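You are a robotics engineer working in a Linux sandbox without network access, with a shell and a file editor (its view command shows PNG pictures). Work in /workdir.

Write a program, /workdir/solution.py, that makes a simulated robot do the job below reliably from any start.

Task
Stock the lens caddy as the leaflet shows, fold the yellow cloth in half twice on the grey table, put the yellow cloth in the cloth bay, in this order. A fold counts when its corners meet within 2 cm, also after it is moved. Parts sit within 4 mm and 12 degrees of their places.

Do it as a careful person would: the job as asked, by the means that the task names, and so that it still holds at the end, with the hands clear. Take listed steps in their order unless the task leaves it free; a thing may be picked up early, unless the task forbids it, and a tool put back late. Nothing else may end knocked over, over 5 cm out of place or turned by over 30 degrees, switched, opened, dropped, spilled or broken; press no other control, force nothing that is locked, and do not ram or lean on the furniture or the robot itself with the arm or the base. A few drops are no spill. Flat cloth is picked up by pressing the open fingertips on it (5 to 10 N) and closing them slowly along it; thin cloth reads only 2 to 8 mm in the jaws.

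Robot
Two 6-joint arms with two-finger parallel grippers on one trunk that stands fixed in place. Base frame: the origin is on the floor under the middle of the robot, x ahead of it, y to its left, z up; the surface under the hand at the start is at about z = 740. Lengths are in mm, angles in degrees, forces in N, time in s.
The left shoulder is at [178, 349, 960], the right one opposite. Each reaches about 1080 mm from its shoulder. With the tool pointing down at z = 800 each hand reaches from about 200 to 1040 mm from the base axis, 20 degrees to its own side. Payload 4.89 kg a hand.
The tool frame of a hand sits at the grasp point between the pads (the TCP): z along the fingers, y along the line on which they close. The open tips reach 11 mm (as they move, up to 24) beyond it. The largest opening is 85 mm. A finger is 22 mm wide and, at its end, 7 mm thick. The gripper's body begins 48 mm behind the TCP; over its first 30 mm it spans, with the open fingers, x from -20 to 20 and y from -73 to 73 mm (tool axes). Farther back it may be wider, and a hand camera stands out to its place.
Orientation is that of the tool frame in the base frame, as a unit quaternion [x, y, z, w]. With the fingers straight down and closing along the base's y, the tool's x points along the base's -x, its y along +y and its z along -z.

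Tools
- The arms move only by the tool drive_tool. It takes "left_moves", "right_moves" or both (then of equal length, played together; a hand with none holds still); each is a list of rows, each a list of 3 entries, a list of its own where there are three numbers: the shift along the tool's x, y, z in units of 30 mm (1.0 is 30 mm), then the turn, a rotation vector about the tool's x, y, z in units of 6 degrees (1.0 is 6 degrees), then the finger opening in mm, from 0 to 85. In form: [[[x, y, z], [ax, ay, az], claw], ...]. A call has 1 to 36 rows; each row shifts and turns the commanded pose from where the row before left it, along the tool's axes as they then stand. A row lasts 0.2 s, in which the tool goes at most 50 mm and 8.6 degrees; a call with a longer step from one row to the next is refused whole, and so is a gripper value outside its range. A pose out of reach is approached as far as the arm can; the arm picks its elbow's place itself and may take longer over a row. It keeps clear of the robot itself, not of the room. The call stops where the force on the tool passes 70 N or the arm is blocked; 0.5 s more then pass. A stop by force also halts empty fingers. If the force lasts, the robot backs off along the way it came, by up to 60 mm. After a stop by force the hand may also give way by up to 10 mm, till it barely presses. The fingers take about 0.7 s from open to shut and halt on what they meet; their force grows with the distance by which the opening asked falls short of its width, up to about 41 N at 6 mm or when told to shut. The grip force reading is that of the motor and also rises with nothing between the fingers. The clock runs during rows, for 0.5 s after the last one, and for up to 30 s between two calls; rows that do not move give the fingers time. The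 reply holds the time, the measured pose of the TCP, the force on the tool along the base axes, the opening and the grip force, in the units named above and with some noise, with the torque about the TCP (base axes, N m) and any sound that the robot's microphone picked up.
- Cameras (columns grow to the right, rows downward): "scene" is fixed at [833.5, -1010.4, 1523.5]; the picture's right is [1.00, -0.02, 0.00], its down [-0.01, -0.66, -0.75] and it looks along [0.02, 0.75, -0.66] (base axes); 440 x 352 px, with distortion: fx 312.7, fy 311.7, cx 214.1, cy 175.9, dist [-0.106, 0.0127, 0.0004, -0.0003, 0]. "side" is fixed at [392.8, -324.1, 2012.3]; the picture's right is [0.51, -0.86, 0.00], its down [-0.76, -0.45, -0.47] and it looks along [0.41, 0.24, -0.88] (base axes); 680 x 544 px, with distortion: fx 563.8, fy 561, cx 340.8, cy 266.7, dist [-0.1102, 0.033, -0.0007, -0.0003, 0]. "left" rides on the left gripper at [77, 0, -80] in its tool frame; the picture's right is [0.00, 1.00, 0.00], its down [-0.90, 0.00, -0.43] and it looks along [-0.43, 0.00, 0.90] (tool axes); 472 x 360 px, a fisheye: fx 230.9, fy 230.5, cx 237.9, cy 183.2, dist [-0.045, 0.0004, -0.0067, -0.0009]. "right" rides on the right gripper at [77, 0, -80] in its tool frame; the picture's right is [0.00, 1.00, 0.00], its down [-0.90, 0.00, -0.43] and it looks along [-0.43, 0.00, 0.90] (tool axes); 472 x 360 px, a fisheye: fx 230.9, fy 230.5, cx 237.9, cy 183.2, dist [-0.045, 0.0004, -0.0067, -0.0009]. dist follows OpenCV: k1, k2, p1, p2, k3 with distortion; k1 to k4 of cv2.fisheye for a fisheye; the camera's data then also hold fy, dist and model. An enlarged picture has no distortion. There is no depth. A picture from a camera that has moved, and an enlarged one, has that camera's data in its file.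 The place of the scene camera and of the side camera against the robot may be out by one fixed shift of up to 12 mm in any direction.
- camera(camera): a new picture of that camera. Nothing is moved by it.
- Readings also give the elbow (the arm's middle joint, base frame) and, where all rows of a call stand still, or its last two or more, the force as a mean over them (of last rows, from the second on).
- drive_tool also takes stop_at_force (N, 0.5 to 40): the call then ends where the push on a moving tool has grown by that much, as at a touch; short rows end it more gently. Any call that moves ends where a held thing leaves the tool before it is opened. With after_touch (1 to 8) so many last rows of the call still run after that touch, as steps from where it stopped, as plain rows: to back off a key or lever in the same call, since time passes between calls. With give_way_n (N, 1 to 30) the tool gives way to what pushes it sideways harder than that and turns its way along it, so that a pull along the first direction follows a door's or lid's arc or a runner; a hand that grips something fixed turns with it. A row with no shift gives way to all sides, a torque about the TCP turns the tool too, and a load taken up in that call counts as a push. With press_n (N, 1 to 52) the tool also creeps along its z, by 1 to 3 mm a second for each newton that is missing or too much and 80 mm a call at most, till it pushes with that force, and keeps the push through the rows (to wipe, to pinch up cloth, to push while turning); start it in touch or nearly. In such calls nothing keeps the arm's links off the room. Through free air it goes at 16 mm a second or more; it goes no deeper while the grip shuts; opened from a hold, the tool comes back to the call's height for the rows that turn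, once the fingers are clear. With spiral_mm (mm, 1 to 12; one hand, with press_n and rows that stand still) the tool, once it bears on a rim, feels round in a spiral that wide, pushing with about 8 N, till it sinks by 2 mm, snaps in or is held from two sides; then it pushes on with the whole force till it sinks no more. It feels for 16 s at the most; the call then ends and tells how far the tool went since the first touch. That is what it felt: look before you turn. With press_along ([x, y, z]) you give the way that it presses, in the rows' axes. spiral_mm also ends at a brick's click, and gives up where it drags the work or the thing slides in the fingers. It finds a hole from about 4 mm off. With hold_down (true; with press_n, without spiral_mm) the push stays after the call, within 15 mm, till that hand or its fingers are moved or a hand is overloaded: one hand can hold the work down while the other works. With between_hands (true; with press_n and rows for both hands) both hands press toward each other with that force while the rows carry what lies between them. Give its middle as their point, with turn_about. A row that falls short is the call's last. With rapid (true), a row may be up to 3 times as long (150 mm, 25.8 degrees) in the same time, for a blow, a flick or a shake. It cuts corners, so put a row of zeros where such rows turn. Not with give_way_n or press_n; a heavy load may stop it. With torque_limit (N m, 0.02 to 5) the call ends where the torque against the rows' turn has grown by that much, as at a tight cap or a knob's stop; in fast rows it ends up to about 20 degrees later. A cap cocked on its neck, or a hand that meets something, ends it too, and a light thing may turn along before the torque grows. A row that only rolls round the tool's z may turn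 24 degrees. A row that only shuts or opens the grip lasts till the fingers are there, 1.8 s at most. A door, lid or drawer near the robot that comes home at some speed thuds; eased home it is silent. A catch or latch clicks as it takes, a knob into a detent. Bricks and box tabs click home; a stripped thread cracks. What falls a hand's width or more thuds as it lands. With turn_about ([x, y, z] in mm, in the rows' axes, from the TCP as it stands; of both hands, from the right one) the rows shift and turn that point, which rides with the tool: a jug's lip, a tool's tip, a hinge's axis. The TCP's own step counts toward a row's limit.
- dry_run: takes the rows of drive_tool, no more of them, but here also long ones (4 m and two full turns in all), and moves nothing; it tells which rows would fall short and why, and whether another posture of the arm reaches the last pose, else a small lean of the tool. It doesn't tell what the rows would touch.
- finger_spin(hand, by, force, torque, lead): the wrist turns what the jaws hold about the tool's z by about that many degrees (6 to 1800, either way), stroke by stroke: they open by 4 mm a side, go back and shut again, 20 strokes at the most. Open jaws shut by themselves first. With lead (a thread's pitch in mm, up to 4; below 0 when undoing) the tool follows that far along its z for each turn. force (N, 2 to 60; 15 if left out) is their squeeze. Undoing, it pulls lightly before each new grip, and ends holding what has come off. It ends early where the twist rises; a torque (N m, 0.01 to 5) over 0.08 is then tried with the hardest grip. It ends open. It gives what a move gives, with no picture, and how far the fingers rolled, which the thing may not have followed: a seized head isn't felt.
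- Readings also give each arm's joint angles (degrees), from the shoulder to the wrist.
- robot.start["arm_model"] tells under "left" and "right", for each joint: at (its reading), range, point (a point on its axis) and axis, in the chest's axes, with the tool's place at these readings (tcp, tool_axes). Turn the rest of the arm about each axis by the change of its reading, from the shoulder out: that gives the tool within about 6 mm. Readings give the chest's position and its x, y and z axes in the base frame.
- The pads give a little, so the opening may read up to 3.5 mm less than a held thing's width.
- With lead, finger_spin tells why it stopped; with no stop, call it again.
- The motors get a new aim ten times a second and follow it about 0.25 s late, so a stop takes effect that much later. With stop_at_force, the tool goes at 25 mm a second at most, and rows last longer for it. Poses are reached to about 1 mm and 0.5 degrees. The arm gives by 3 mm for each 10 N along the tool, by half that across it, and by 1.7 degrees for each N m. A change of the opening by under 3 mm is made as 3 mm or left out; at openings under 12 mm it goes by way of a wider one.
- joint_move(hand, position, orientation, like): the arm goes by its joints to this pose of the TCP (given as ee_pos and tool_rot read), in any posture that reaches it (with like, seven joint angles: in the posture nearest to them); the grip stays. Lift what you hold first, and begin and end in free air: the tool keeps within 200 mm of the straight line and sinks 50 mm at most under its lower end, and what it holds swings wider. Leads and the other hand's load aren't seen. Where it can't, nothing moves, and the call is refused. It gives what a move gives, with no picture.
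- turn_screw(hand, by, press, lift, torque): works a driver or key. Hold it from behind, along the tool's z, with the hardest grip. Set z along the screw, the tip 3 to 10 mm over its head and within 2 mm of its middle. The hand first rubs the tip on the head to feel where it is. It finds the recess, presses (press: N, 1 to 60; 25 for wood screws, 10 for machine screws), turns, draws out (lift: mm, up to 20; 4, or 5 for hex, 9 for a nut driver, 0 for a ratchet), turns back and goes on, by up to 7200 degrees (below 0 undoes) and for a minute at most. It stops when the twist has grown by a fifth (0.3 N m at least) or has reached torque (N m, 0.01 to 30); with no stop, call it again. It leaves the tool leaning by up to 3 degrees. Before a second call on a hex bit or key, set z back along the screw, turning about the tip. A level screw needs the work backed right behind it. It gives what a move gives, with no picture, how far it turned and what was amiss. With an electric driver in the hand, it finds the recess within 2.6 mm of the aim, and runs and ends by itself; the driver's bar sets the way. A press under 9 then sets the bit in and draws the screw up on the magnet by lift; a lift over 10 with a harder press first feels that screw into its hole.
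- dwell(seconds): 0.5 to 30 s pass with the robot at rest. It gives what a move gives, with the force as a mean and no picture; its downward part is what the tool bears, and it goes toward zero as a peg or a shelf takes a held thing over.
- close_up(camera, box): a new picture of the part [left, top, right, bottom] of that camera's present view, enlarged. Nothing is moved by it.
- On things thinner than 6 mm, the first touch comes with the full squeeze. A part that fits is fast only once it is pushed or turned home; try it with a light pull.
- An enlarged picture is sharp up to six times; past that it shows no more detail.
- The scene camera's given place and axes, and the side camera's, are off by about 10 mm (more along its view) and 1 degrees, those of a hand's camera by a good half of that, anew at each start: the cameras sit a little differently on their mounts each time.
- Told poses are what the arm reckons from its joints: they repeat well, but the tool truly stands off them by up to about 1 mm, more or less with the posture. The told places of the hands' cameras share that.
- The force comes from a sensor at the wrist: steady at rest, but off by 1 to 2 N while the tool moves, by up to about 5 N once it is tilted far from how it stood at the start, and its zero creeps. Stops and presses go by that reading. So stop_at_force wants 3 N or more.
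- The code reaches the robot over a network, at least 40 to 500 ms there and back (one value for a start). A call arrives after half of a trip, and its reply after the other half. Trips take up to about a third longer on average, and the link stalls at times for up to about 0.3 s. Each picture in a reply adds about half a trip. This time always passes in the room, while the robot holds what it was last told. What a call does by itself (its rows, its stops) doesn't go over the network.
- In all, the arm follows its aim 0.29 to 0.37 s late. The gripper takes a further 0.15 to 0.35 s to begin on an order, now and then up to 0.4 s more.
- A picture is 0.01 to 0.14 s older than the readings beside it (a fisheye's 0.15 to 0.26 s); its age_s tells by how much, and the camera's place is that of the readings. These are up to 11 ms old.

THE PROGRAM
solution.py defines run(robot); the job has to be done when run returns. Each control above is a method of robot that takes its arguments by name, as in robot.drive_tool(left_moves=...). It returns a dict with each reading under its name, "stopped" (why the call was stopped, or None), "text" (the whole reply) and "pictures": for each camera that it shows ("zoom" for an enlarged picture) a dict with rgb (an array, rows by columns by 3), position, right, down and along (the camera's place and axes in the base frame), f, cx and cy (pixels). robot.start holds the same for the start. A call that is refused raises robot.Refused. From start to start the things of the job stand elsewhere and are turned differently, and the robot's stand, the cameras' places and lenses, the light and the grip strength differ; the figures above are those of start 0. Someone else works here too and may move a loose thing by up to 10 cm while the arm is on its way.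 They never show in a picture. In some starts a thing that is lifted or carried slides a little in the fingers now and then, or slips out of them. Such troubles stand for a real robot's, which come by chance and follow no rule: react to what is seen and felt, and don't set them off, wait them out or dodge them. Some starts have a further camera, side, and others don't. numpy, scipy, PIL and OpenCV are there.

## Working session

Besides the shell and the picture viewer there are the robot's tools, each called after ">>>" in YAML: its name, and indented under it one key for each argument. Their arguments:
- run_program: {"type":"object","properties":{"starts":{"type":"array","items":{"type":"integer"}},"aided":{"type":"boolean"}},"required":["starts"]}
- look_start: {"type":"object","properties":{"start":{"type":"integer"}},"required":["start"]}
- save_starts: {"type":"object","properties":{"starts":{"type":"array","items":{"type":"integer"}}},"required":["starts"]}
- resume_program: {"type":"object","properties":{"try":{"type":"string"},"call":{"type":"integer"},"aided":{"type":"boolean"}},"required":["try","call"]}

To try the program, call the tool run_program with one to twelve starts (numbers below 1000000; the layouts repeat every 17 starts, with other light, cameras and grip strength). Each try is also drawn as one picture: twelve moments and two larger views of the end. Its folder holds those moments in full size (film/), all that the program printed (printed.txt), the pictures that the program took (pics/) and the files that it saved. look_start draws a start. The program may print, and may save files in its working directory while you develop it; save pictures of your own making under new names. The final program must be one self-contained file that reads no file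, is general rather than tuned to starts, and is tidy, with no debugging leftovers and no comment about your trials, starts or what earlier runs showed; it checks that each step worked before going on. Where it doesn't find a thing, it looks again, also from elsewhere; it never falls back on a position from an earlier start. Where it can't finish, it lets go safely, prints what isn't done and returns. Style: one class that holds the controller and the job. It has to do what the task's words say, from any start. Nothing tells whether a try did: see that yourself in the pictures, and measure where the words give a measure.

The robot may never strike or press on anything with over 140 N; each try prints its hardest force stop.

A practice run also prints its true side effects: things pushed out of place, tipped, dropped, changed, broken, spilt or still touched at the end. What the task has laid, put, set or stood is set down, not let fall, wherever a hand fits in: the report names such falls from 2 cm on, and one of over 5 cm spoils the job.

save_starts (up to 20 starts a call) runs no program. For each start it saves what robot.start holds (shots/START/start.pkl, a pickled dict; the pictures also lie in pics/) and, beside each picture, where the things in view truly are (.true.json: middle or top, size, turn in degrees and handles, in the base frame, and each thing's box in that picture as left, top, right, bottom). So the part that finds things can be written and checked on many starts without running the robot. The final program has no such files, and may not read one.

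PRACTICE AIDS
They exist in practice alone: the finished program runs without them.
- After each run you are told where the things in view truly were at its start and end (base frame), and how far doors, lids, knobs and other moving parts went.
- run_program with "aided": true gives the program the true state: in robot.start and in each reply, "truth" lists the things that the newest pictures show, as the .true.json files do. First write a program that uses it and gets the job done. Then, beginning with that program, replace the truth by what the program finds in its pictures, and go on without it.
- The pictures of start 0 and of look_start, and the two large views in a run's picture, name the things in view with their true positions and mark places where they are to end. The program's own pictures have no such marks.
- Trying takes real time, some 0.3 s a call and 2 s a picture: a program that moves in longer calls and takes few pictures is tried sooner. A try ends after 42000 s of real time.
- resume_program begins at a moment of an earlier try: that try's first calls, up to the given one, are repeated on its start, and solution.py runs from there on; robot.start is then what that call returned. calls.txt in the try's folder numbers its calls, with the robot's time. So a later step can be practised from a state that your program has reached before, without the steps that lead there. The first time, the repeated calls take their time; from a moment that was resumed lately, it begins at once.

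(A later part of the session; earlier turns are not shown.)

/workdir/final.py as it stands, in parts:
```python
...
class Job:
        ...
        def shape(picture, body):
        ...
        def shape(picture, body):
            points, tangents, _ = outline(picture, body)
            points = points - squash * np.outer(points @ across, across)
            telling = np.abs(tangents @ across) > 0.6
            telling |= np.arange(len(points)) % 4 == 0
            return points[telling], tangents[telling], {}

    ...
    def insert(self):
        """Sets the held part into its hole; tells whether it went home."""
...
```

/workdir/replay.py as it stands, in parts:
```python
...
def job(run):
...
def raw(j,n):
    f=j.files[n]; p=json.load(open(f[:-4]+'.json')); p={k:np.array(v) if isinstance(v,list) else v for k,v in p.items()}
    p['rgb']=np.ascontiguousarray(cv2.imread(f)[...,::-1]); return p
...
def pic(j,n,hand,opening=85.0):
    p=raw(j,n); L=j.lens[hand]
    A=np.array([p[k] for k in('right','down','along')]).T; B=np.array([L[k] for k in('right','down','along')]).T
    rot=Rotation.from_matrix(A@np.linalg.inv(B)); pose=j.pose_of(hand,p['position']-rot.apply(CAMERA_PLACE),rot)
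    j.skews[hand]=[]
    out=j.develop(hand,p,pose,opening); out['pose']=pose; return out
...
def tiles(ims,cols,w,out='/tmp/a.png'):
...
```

View /workdir/runs/051_start110/film.png

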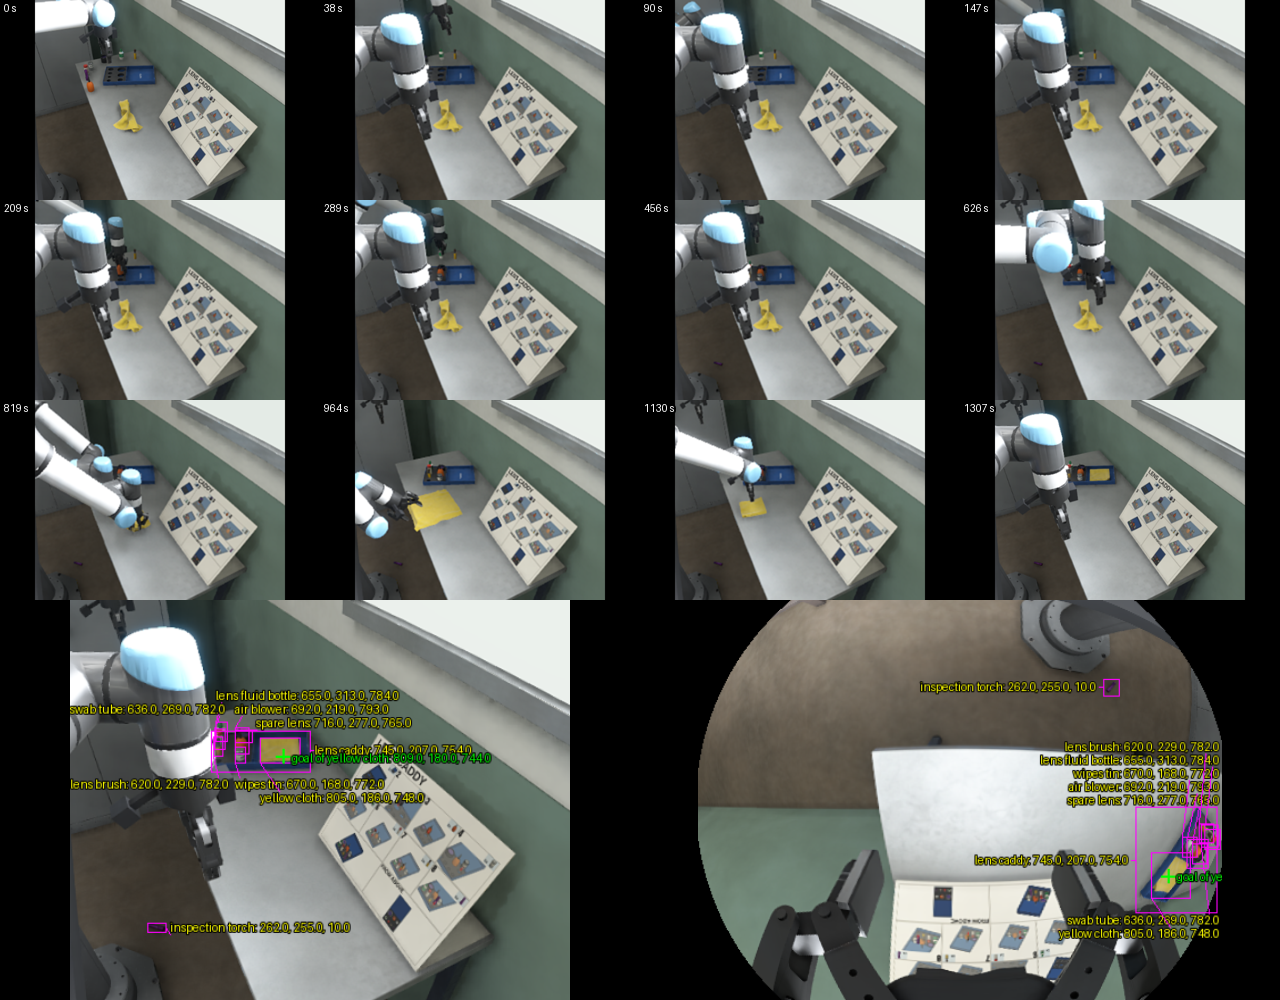

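```bash
cd /workdir; head -5 runs/051_start110/calls.txt | cut -c1-300; awk 'NR>200 && NR<330' runs/051_start110/calls.txt | cut -c1-170
```

```text
1 3.2 s drive_tool
2 3.4 s camera
3 5.9 s drive_tool
4 6.1 s camera
5 8.8 s drive_tool
201 382.4 s drive_tool
202 386.4 s drive_tool
203 386.6 s camera
204 391.9 s drive_tool
205 392.1 s close_up
206 394.2 s drive_tool
207 394.3 s close_up
208 395.6 s drive_tool
209 396.7 s drive_tool
210 397.7 s drive_tool
211 401.3 s drive_tool
212 403.3 s drive_tool
213 405.6 s drive_tool
214 409.0 s drive_tool
215 409.2 s close_up
216 411.8 s drive_tool
217 411.9 s close_up
218 412.3 s camera
219 415.5 s drive_tool
220 415.6 s close_up
221 418.6 s drive_tool
222 418.8 s close_up
223 422.0 s drive_tool
224 424.4 s drive_tool
225 425.7 s drive_tool
226 427.9 s drive_tool
227 429.7 s drive_tool
228 430.9 s drive_tool
229 433.0 s drive_tool
230 434.4 s drive_tool
231 437.6 s drive_tool
232 437.8 s camera
233 440.8 s drive_tool
234 440.9 s camera
235 443.9 s drive_tool
236 444.0 s camera
237 446.6 s drive_tool
238 446.7 s camera
239 449.7 s drive_tool
240 449.8 s camera
241 452.8 s drive_tool
242 452.9 s camera
243 456.1 s drive_tool
244 456.3 s camera
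245 459.6 s drive_tool
246 459.7 s camera
247 462.6 s drive_tool
248 462.8 s camera
249 465.7 s drive_tool
250 465.9 s camera
251 468.4 s drive_tool
252 468.6 s camera
253 471.5 s drive_tool
254 471.7 s camera
255 474.6 s drive_tool
256 474.8 s camera
257 478.0 s drive_tool
258 478.2 s camera
259 481.6 s drive_tool
260 481.8 s camera
261 484.8 s drive_tool
262 484.9 s camera
263 487.9 s drive_tool
264 488.1 s camera
265 490.6 s drive_tool
266 490.8 s camera
267 493.8 s drive_tool
268 493.9 s camera
269 496.9 s drive_tool
270 497.0 s camera
271 500.4 s drive_tool
272 500.5 s camera
273 504.0 s drive_tool
274 504.1 s camera
275 507.1 s drive_tool
276 507.2 s camera
277 510.2 s drive_tool
278 510.4 s camera
279 512.9 s drive_tool
280 513.0 s camera
281 516.0 s drive_tool
282 516.2 s camera
283 519.1 s drive_tool
284 519.3 s camera
285 522.6 s drive_tool
286 522.7 s camera
287 525.0 s drive_tool
288 525.3 s camera
289 527.3 s drive_tool
290 527.5 s close_up
291 530.7 s drive_tool
292 530.9 s camera
293 533.8 s drive_tool
294 534.0 s camera
295 537.0 s drive_tool
296 537.1 s camera
297 539.7 s drive_tool
298 539.8 s camera
299 542.8 s drive_tool
300 542.9 s camera
301 545.9 s drive_tool
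302 546.1 s camera
303 549.5 s drive_tool
304 549.7 s camera
305 553.0 s drive_tool
306 553.2 s camera
307 556.1 s drive_tool
308 556.3 s camera
309 559.3 s drive_tool
310 559.4 s camera
311 562.0 s drive_tool
312 562.1 s camera
313 565.0 s drive_tool
314 565.2 s camera
315 568.2 s drive_tool
316 568.3 s camera
317 571.8 s drive_tool
318 572.0 s camera
319 575.3 s drive_tool
320 575.4 s camera
321 578.4 s drive_tool
322 578.6 s camera
323 581.5 s drive_tool
324 581.7 s camera
325 584.2 s drive_tool
326 584.4 s camera
327 587.4 s drive_tool
328 587.5 s camera
329 590.5 s drive_tool
```

```bash
cd /workdir; python3 - <<'EOF'
import cv2,glob,numpy as np
fs=sorted(glob.glob('runs/051_start110/film/*.png'))[:8]
ims=[cv2.imread(f) for f in fs]; print(ims[0].shape)
ims=[cv2.resize(i[40:350,0:260],None,fx=1.8,fy=1.8,interpolation=cv2.INTER_CUBIC) for i in ims]
cv2.imwrite('/tmp/a.png',np.vstack([np.hstack(ims[:4]),np.hstack(ims[4:])]))
EOF
```

```text
(400, 640, 3)
```

View /tmp/a.png

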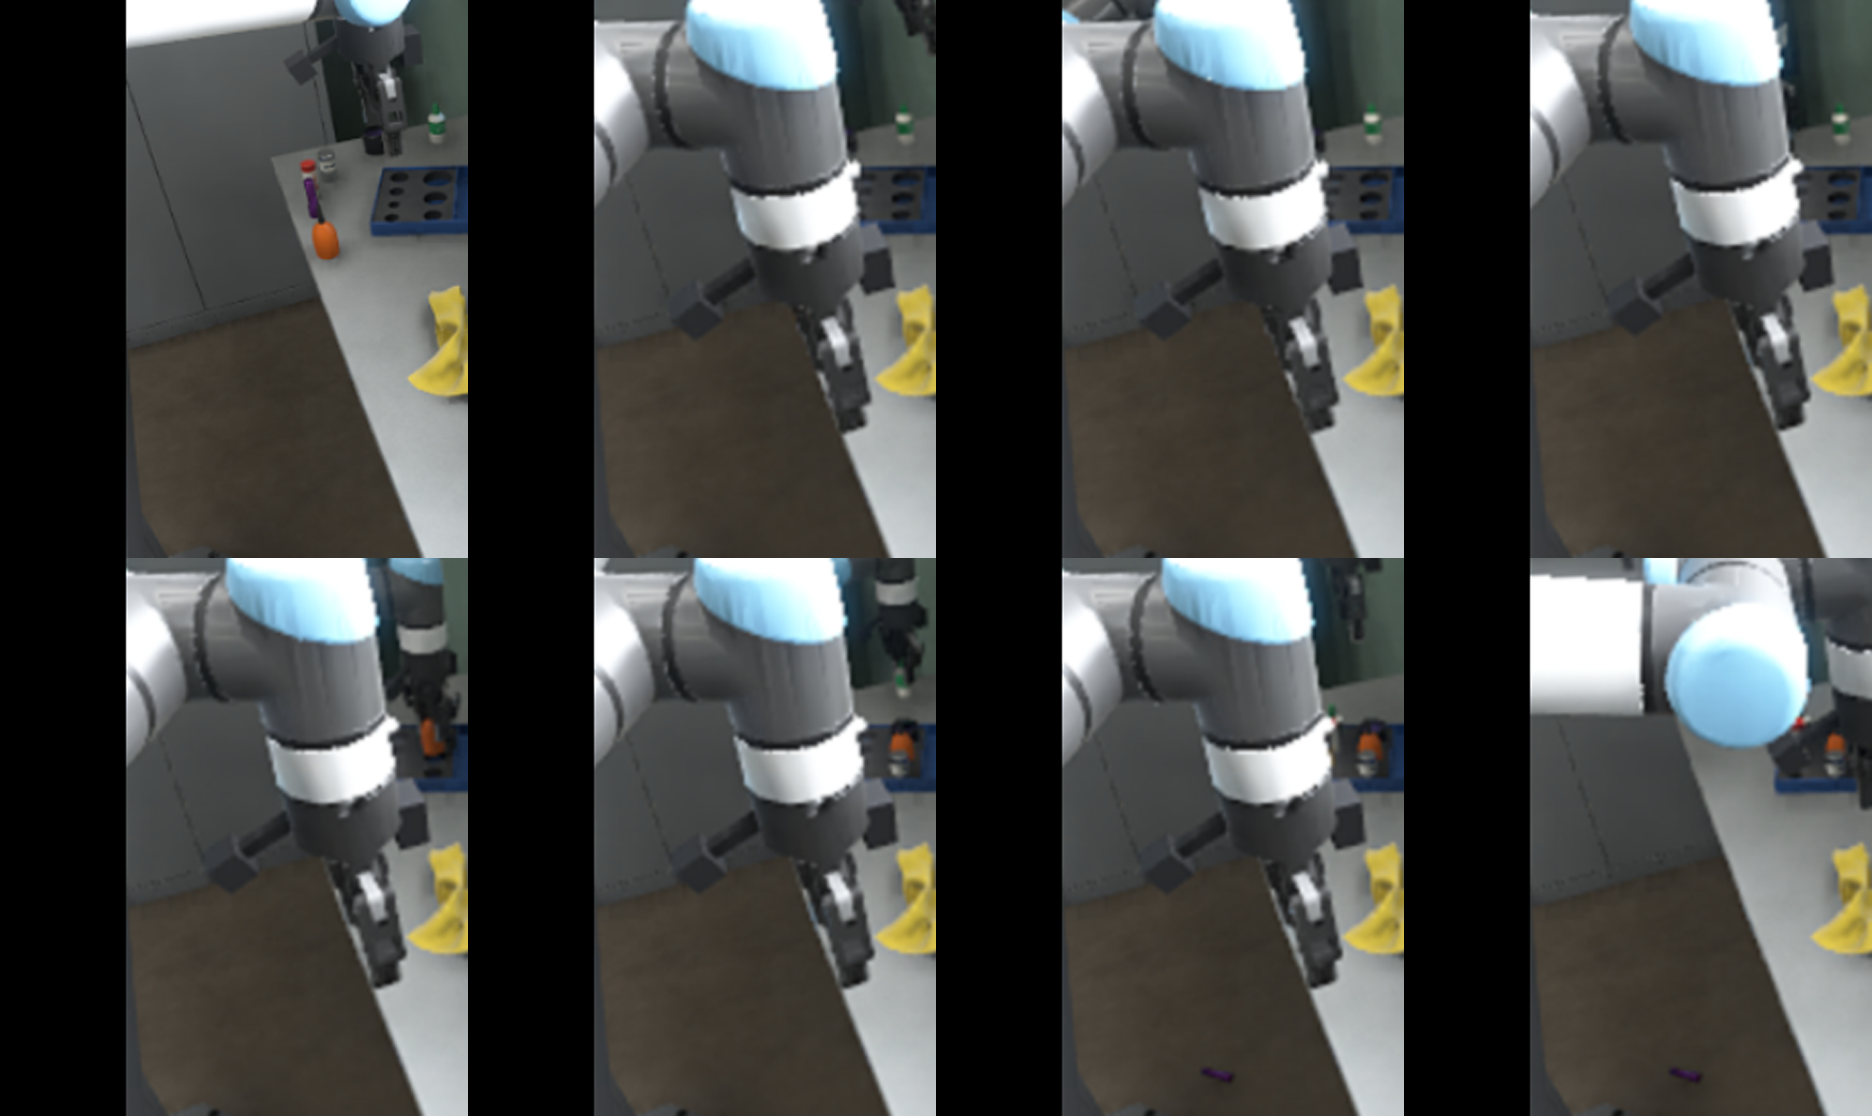

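```bash
cd /workdir; ls runs/051_start110/pics | awk -F_ '$1>205 && $1<240' | tr '\n' ' '; python3 - <<'EOF'
import sys; sys.path.insert(0,'/workdir')
from replay import *
j=job('051_start110')
ims=[]
for n in sorted(x for x in j.files if 214<x<237):
    p=pic(j,n,'left'); print(n,p['pose'].round()); im=p['rgb'].copy(); cv2.putText(im,str(n),(5,25),0,0.9,(255,0,0),2); ims.append(im)
tiles(ims,4,440)
EOF
```

```text
210_left.json 210_left.png 213_zoom.json 213_zoom.png 215_zoom.json 215_zoom.png 223_zoom.json 223_zoom.png 226_zoom.json 226_zoom.png 227_left.json 227_left.png 229_zoom.json 229_zoom.png 231_zoom.json 231_zoom.png 238_left.json 238_left.png cal 110 left [34, 36, 39, 41, 44, 46, 49, 51] 8 1.0 [-2.29  4.95 -0.55 -0.11  0.2  -0.26] [-1.1 -0.2  0. ]
cal 110 right [63, 65, 68, 70, 73, 75, 78, 80] 8 0.99 [-2.33 -0.   -2.8  -0.25 -0.34 -0.27] [0.8 0.  0. ]
215 [635. 267. 840. -82.   0.  -0.]
223 [630. 268. 944.  -2.  15.  -0.]
226 [826. 410. 935.   9.  25.   1.]
227 [826. 410. 935.   9.  25.   1.]
229 [863. 415. 880.   9.  10.  -0.]
231 [863. 415. 850.   9.  10.  -0.]
```

View /tmp/a.png

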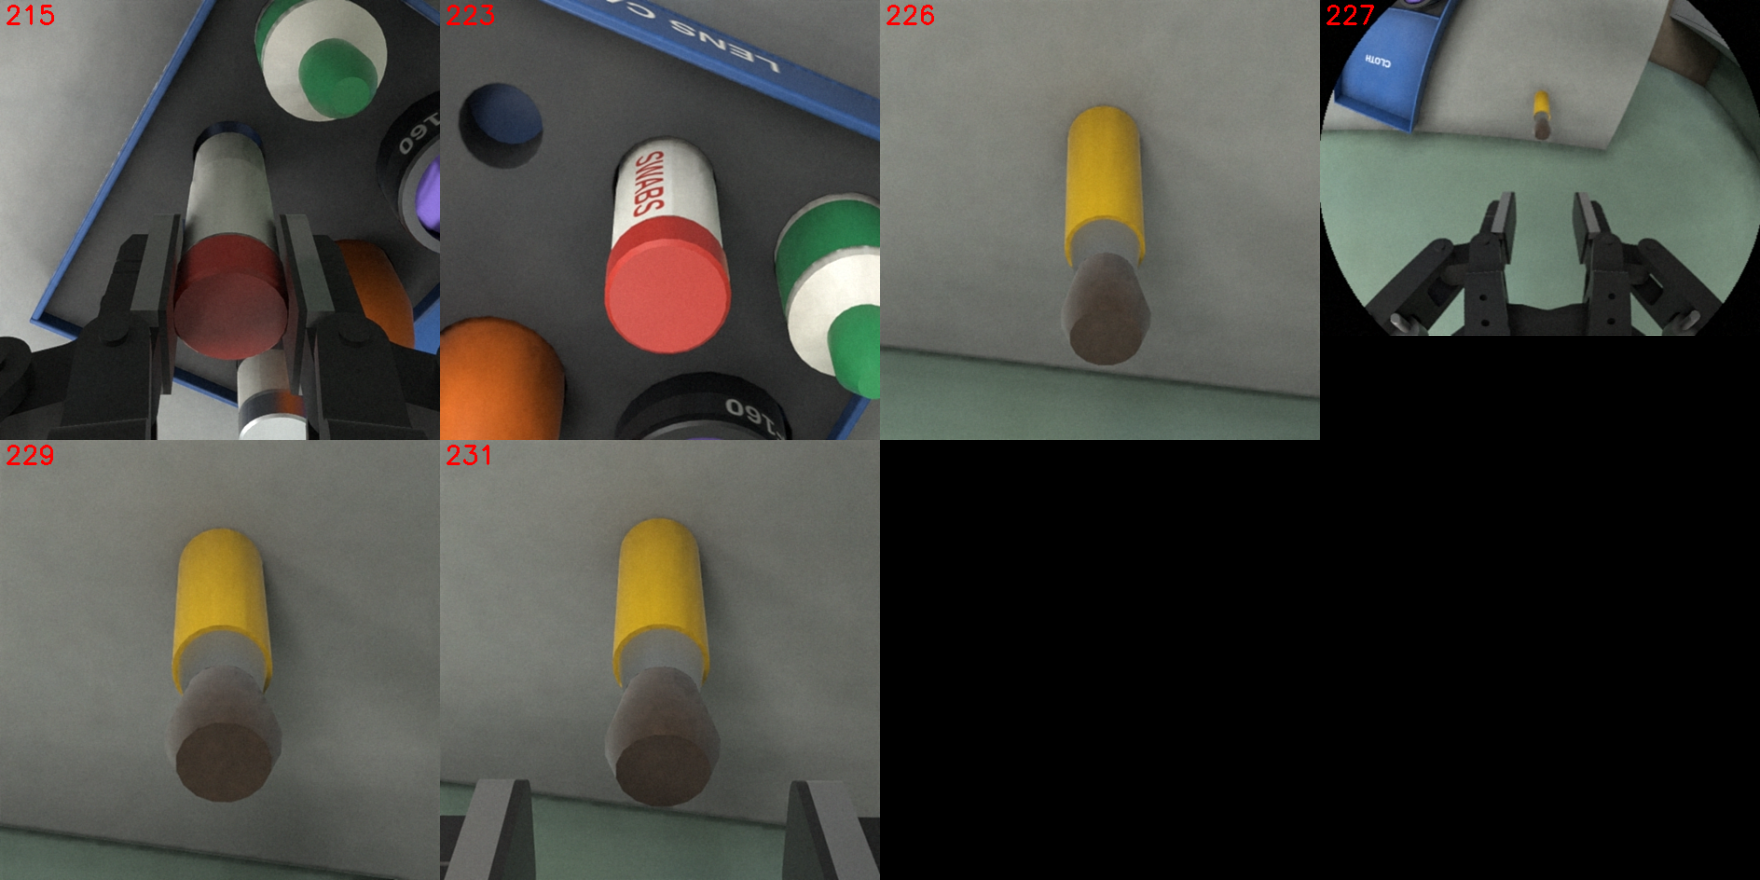

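```bash
cd /workdir; python3 - <<'EOF'
import sys; sys.path.insert(0,'/workdir')
from replay import *
j=job('051_start110')
ims=[]
for n in sorted(x for x in j.files if 250<x<285):
    p=pic(j,n,'left'); print(n,p['pose'].round()); im=p['rgb'].copy(); cv2.putText(im,str(n),(5,25),0,0.9,(255,0,0),2); ims.append(im)
tiles(ims[:12],4,440)
EOF
```

```text
251 [614. 230. 944.  -6.  15.  -0.]
253 [450. 290. 935.   0.  25.  -0.]
254 [450. 290. 935.   0.  25.  -0.]
256 [491. 290. 879.   1.   0.   0.]
258 [491. 289. 844.   0.  -0.   0.]
269 [ 564.  423. 1074.    0.   -0.    0.]
271 [ 564.  162. 1074.   -0.    0.   -0.]
273 [ 565.  -97. 1073.   -0.    0.   -0.]
275 [ 739.  -97. 1070.    0.   10.    0.]
277 [ 739.  163. 1069.    0.   10.   -0.]
279 [ 739.  422. 1070.    0.   10.   -0.]
282 [ 685.  234. 1006.   -5.   -0.    0.]
284 [ 565.  423. 1073.    0.    0.   -0.]
```

View /tmp/a.png

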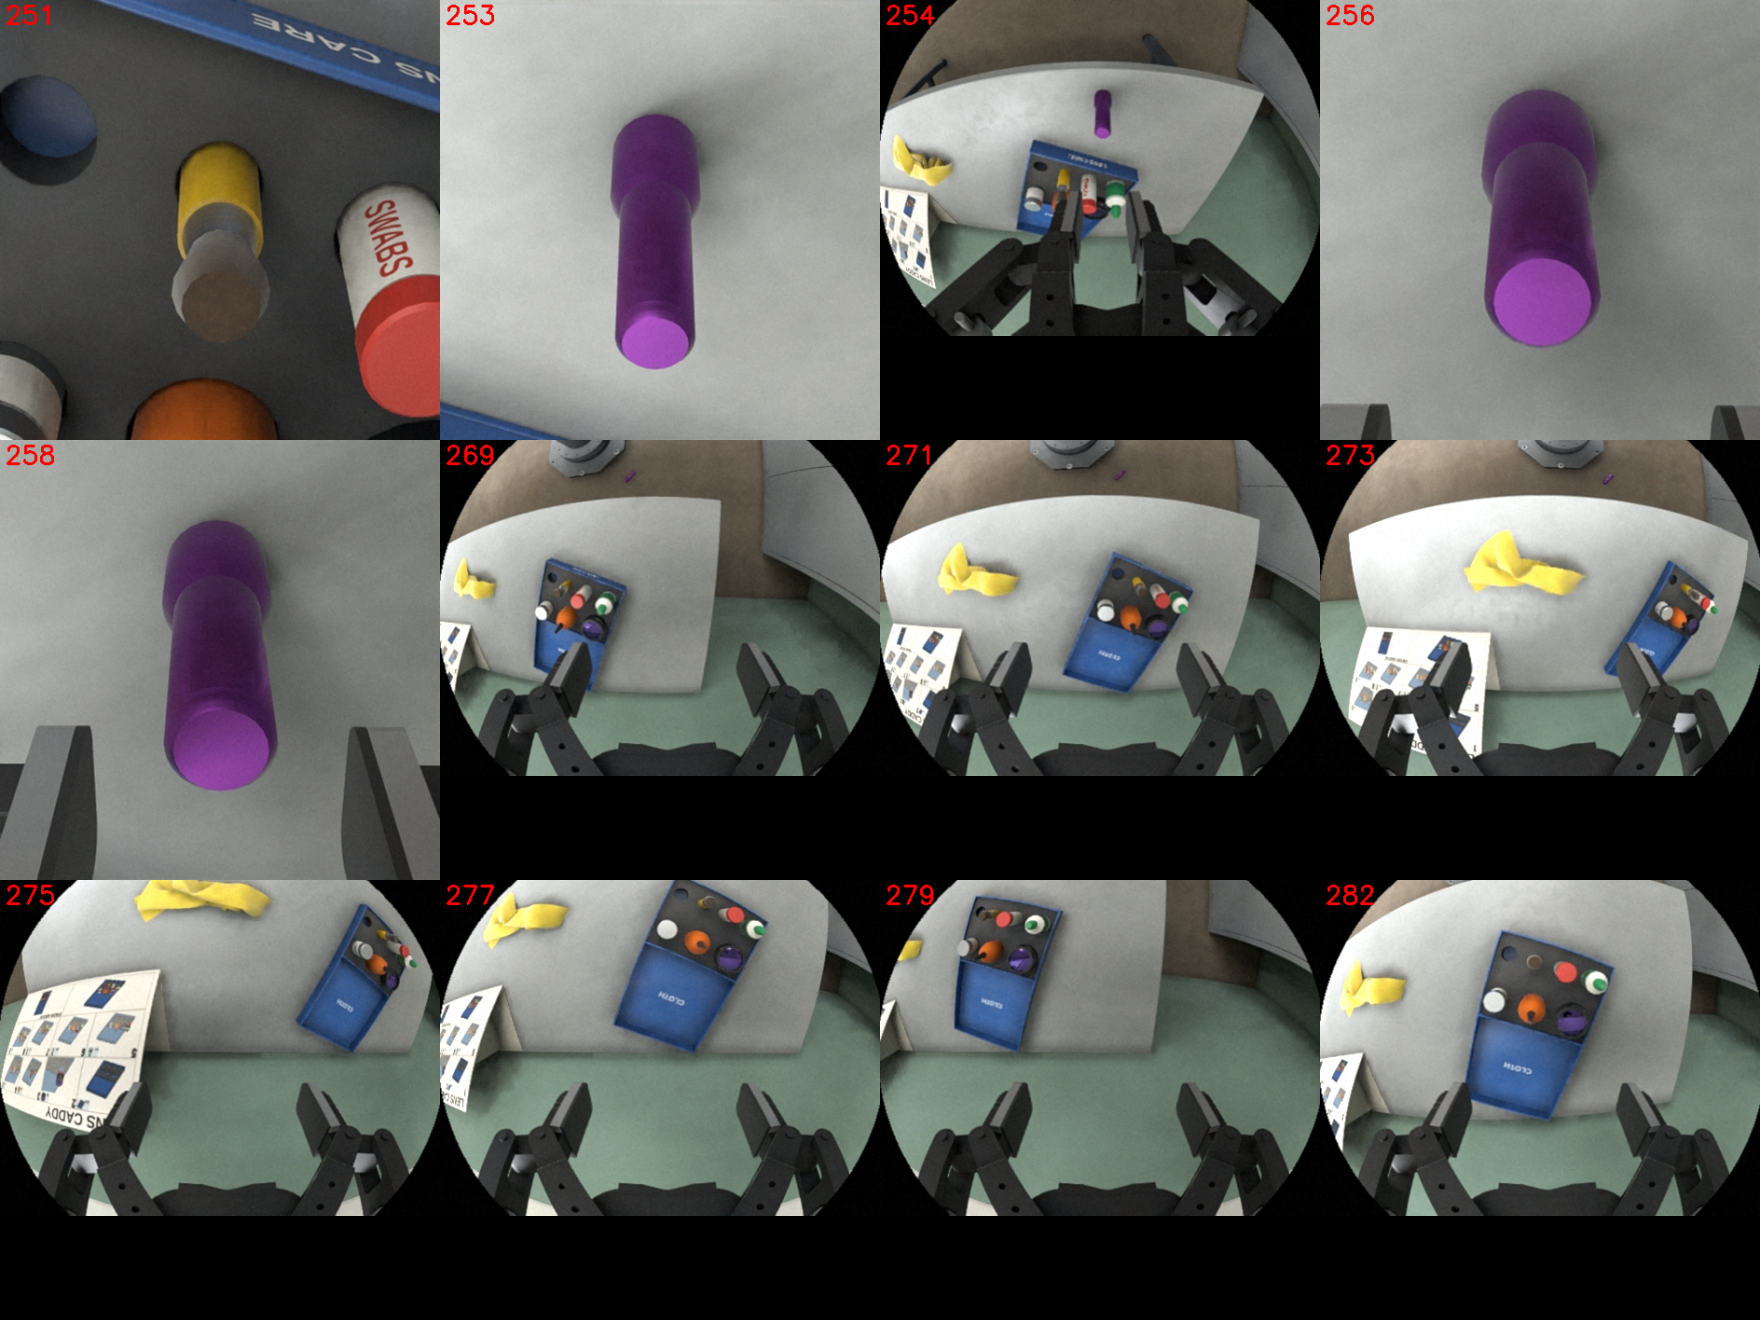

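```bash
cd /workdir; cat > t111.py <<'EOF'
from replay import *
import sys
S=int(sys.argv[1]); j=job('051_start%d'%S)
lo=int(sys.argv[2]); hi=int(sys.argv[3]) if len(sys.argv)>3 else 99999
ims=[]; last=None
for n in sorted(x for x in j.files if lo<=x<=hi and 'zoom' in j.files[x]):
    p=raw(j,n); im=p['rgb'].copy(); hsv=cv2.cvtColor(im,cv2.COLOR_RGB2HSV)
    if ((hsv[...,0]>17)&(hsv[...,0]<35)&(hsv[...,1]>90)).mean()<0.04: continue
    e=p['position']
    if e[2]>1020 and last is not None and last[2]>1020 and np.abs(e-last)[[0,2]].max()<25 and 50<abs(e[1]-last[1])<70: continue
    last=e
    cv2.putText(im,str(n),(5,25),0,0.9,(255,0,0),2); ims.append(im)
print(len(ims),max(j.files))
tiles(ims[-int(sys.argv[4]) if len(sys.argv)>4 else 0:],7 if len(ims)>24 else 6,280 if len(ims)>24 else 320)
EOF
python3 t111.py 109 560 9999 35
```

```text
cal 109 left [34, 36, 39, 41, 44, 46, 49, 51] 8 0.99 [-0.67 -0.35  8.22  0.35  0.32  0.05] [-1.  -1.2  0. ]
cal 109 right [59, 61, 64, 66, 69, 71, 74, 76] 8 0.99 [-5.65  0.69  1.94  0.24 -0.69 -0.31] [0.5 1.3 0. ]
27 767
```

View /tmp/a.png

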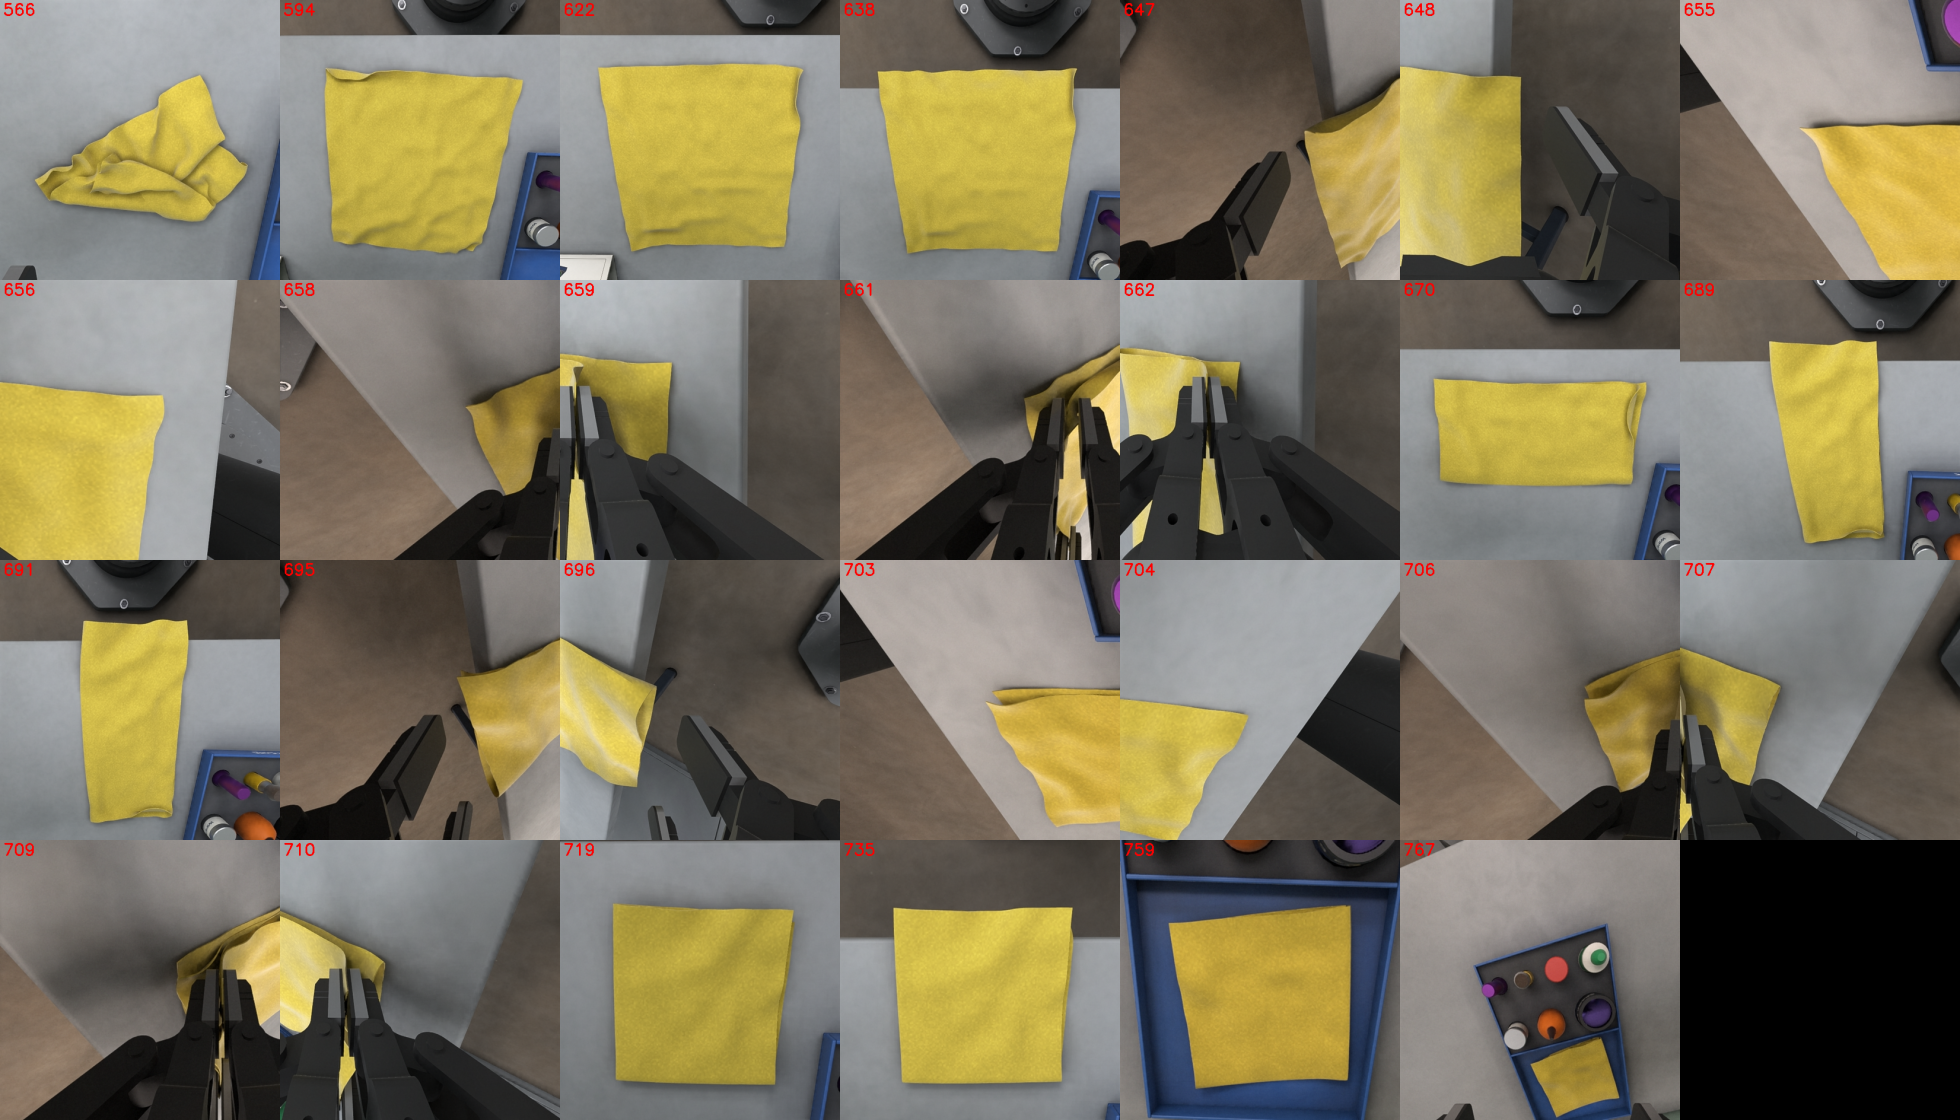

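```bash
cd /workdir; ls runs/051_start109/pics | awk -F_ '$1>733' | grep png | tr '\n' ' '; python3 - <<'EOF'
import sys; sys.path.insert(0,'/workdir')
from replay import *
j=job('051_start109')
ims=[]
def crop(n,box):
    im=raw(j,n)['rgb']; H,W=im.shape[:2]; im=im[int(box[1]*H):int(box[3]*H),int(box[0]*W):int(box[2]*W)].copy()
    im=cv2.resize(im,None,fx=600/max(im.shape[:2]),fy=600/max(im.shape[:2]),interpolation=cv2.INTER_CUBIC)
    cv2.putText(im,str(n),(5,25),0,0.9,(255,0,0),2); ims.append(im)
crop(689,(0.5,0,0.9,0.4)); crop(695,(0.5,0.25,1,0.9)); crop(709,(0.5,0.15,1,0.7)); crop(719,(0.55,0.1,0.95,0.5))
n=[x for x in sorted(j.files) if 739<x<759 and 'zoom' not in j.files[x]]; print(n)
crop(n[0],(0,0,1,1)); crop(759,(0.5,0.1,0.95,0.55))
tiles(ims,3,600)
EOF
```

```text
734_right.png 735_zoom.png 737_zoom.png 739_zoom.png 742_left.png 745_left.png 758_left.png 759_zoom.png 761_zoom.png 763_zoom.png 765_left.png 767_zoom.png [742, 745, 758]
```

View /tmp/a.png

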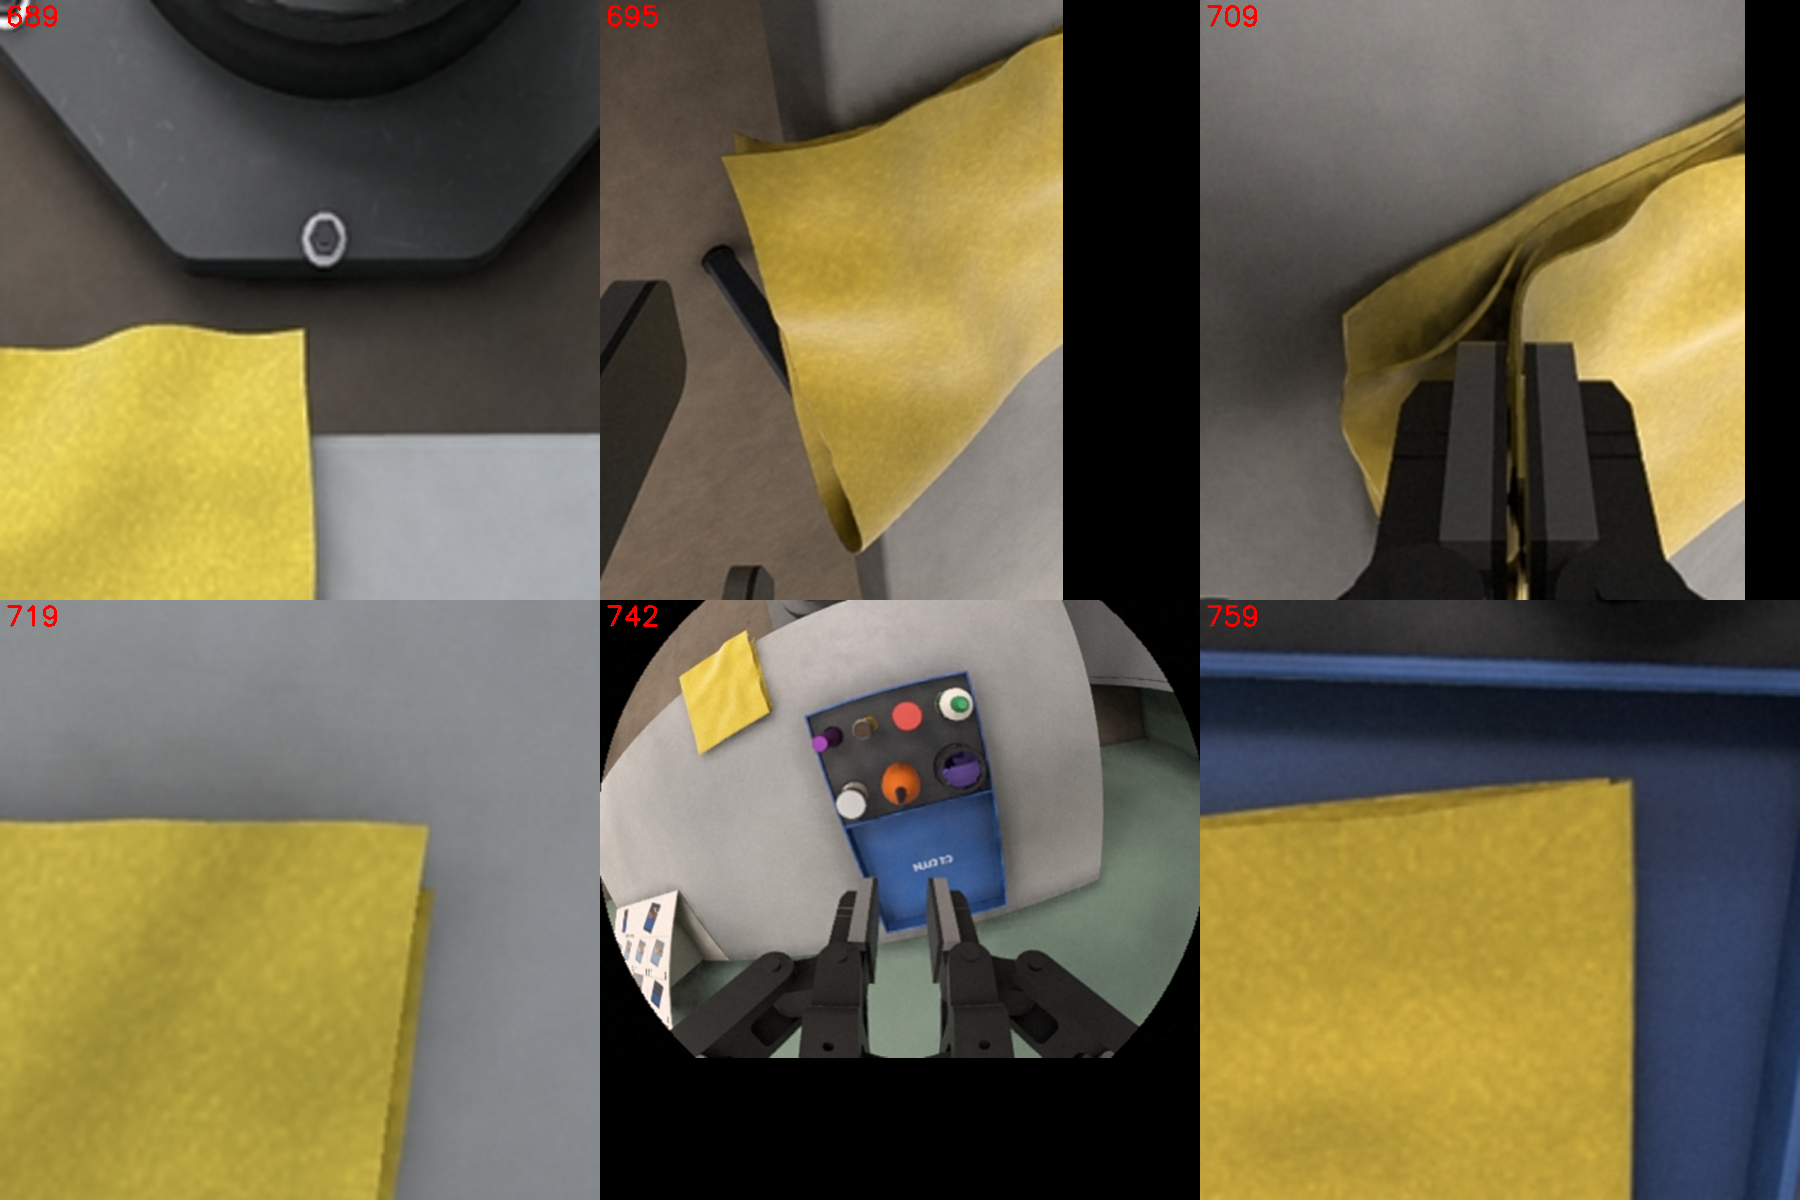

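```bash
cd /workdir; python3 - <<'EOF'
import sys; sys.path.insert(0,'/workdir')
from replay import *
j=job('051_start109')
ims=[]
def crop(n,box,g=1.0):
    im=raw(j,n)['rgb']; H,W=im.shape[:2]; im=im[int(box[1]*H):int(box[3]*H),int(box[0]*W):int(box[2]*W)].copy()
    im=cv2.resize(im,None,fx=900/max(im.shape[:2]),fy=900/max(im.shape[:2]),interpolation=cv2.INTER_CUBIC)
    cv2.putText(im,str(n),(5,25),0,0.9,(255,0,0),2); ims.append(im)
crop(745,(0.2,0.0,0.9,0.9)); crop(735,(0.45,0.1,0.95,0.6)); crop(739,(0.45,0.1,0.95,0.6));crop(737,(0.45,0.1,0.95,0.6))
print(pic(j,745,'left')['pose'].round())
tiles(ims,2,800)
EOF
```

```text
[394. -63. 784. -90.   0.  38.]
```

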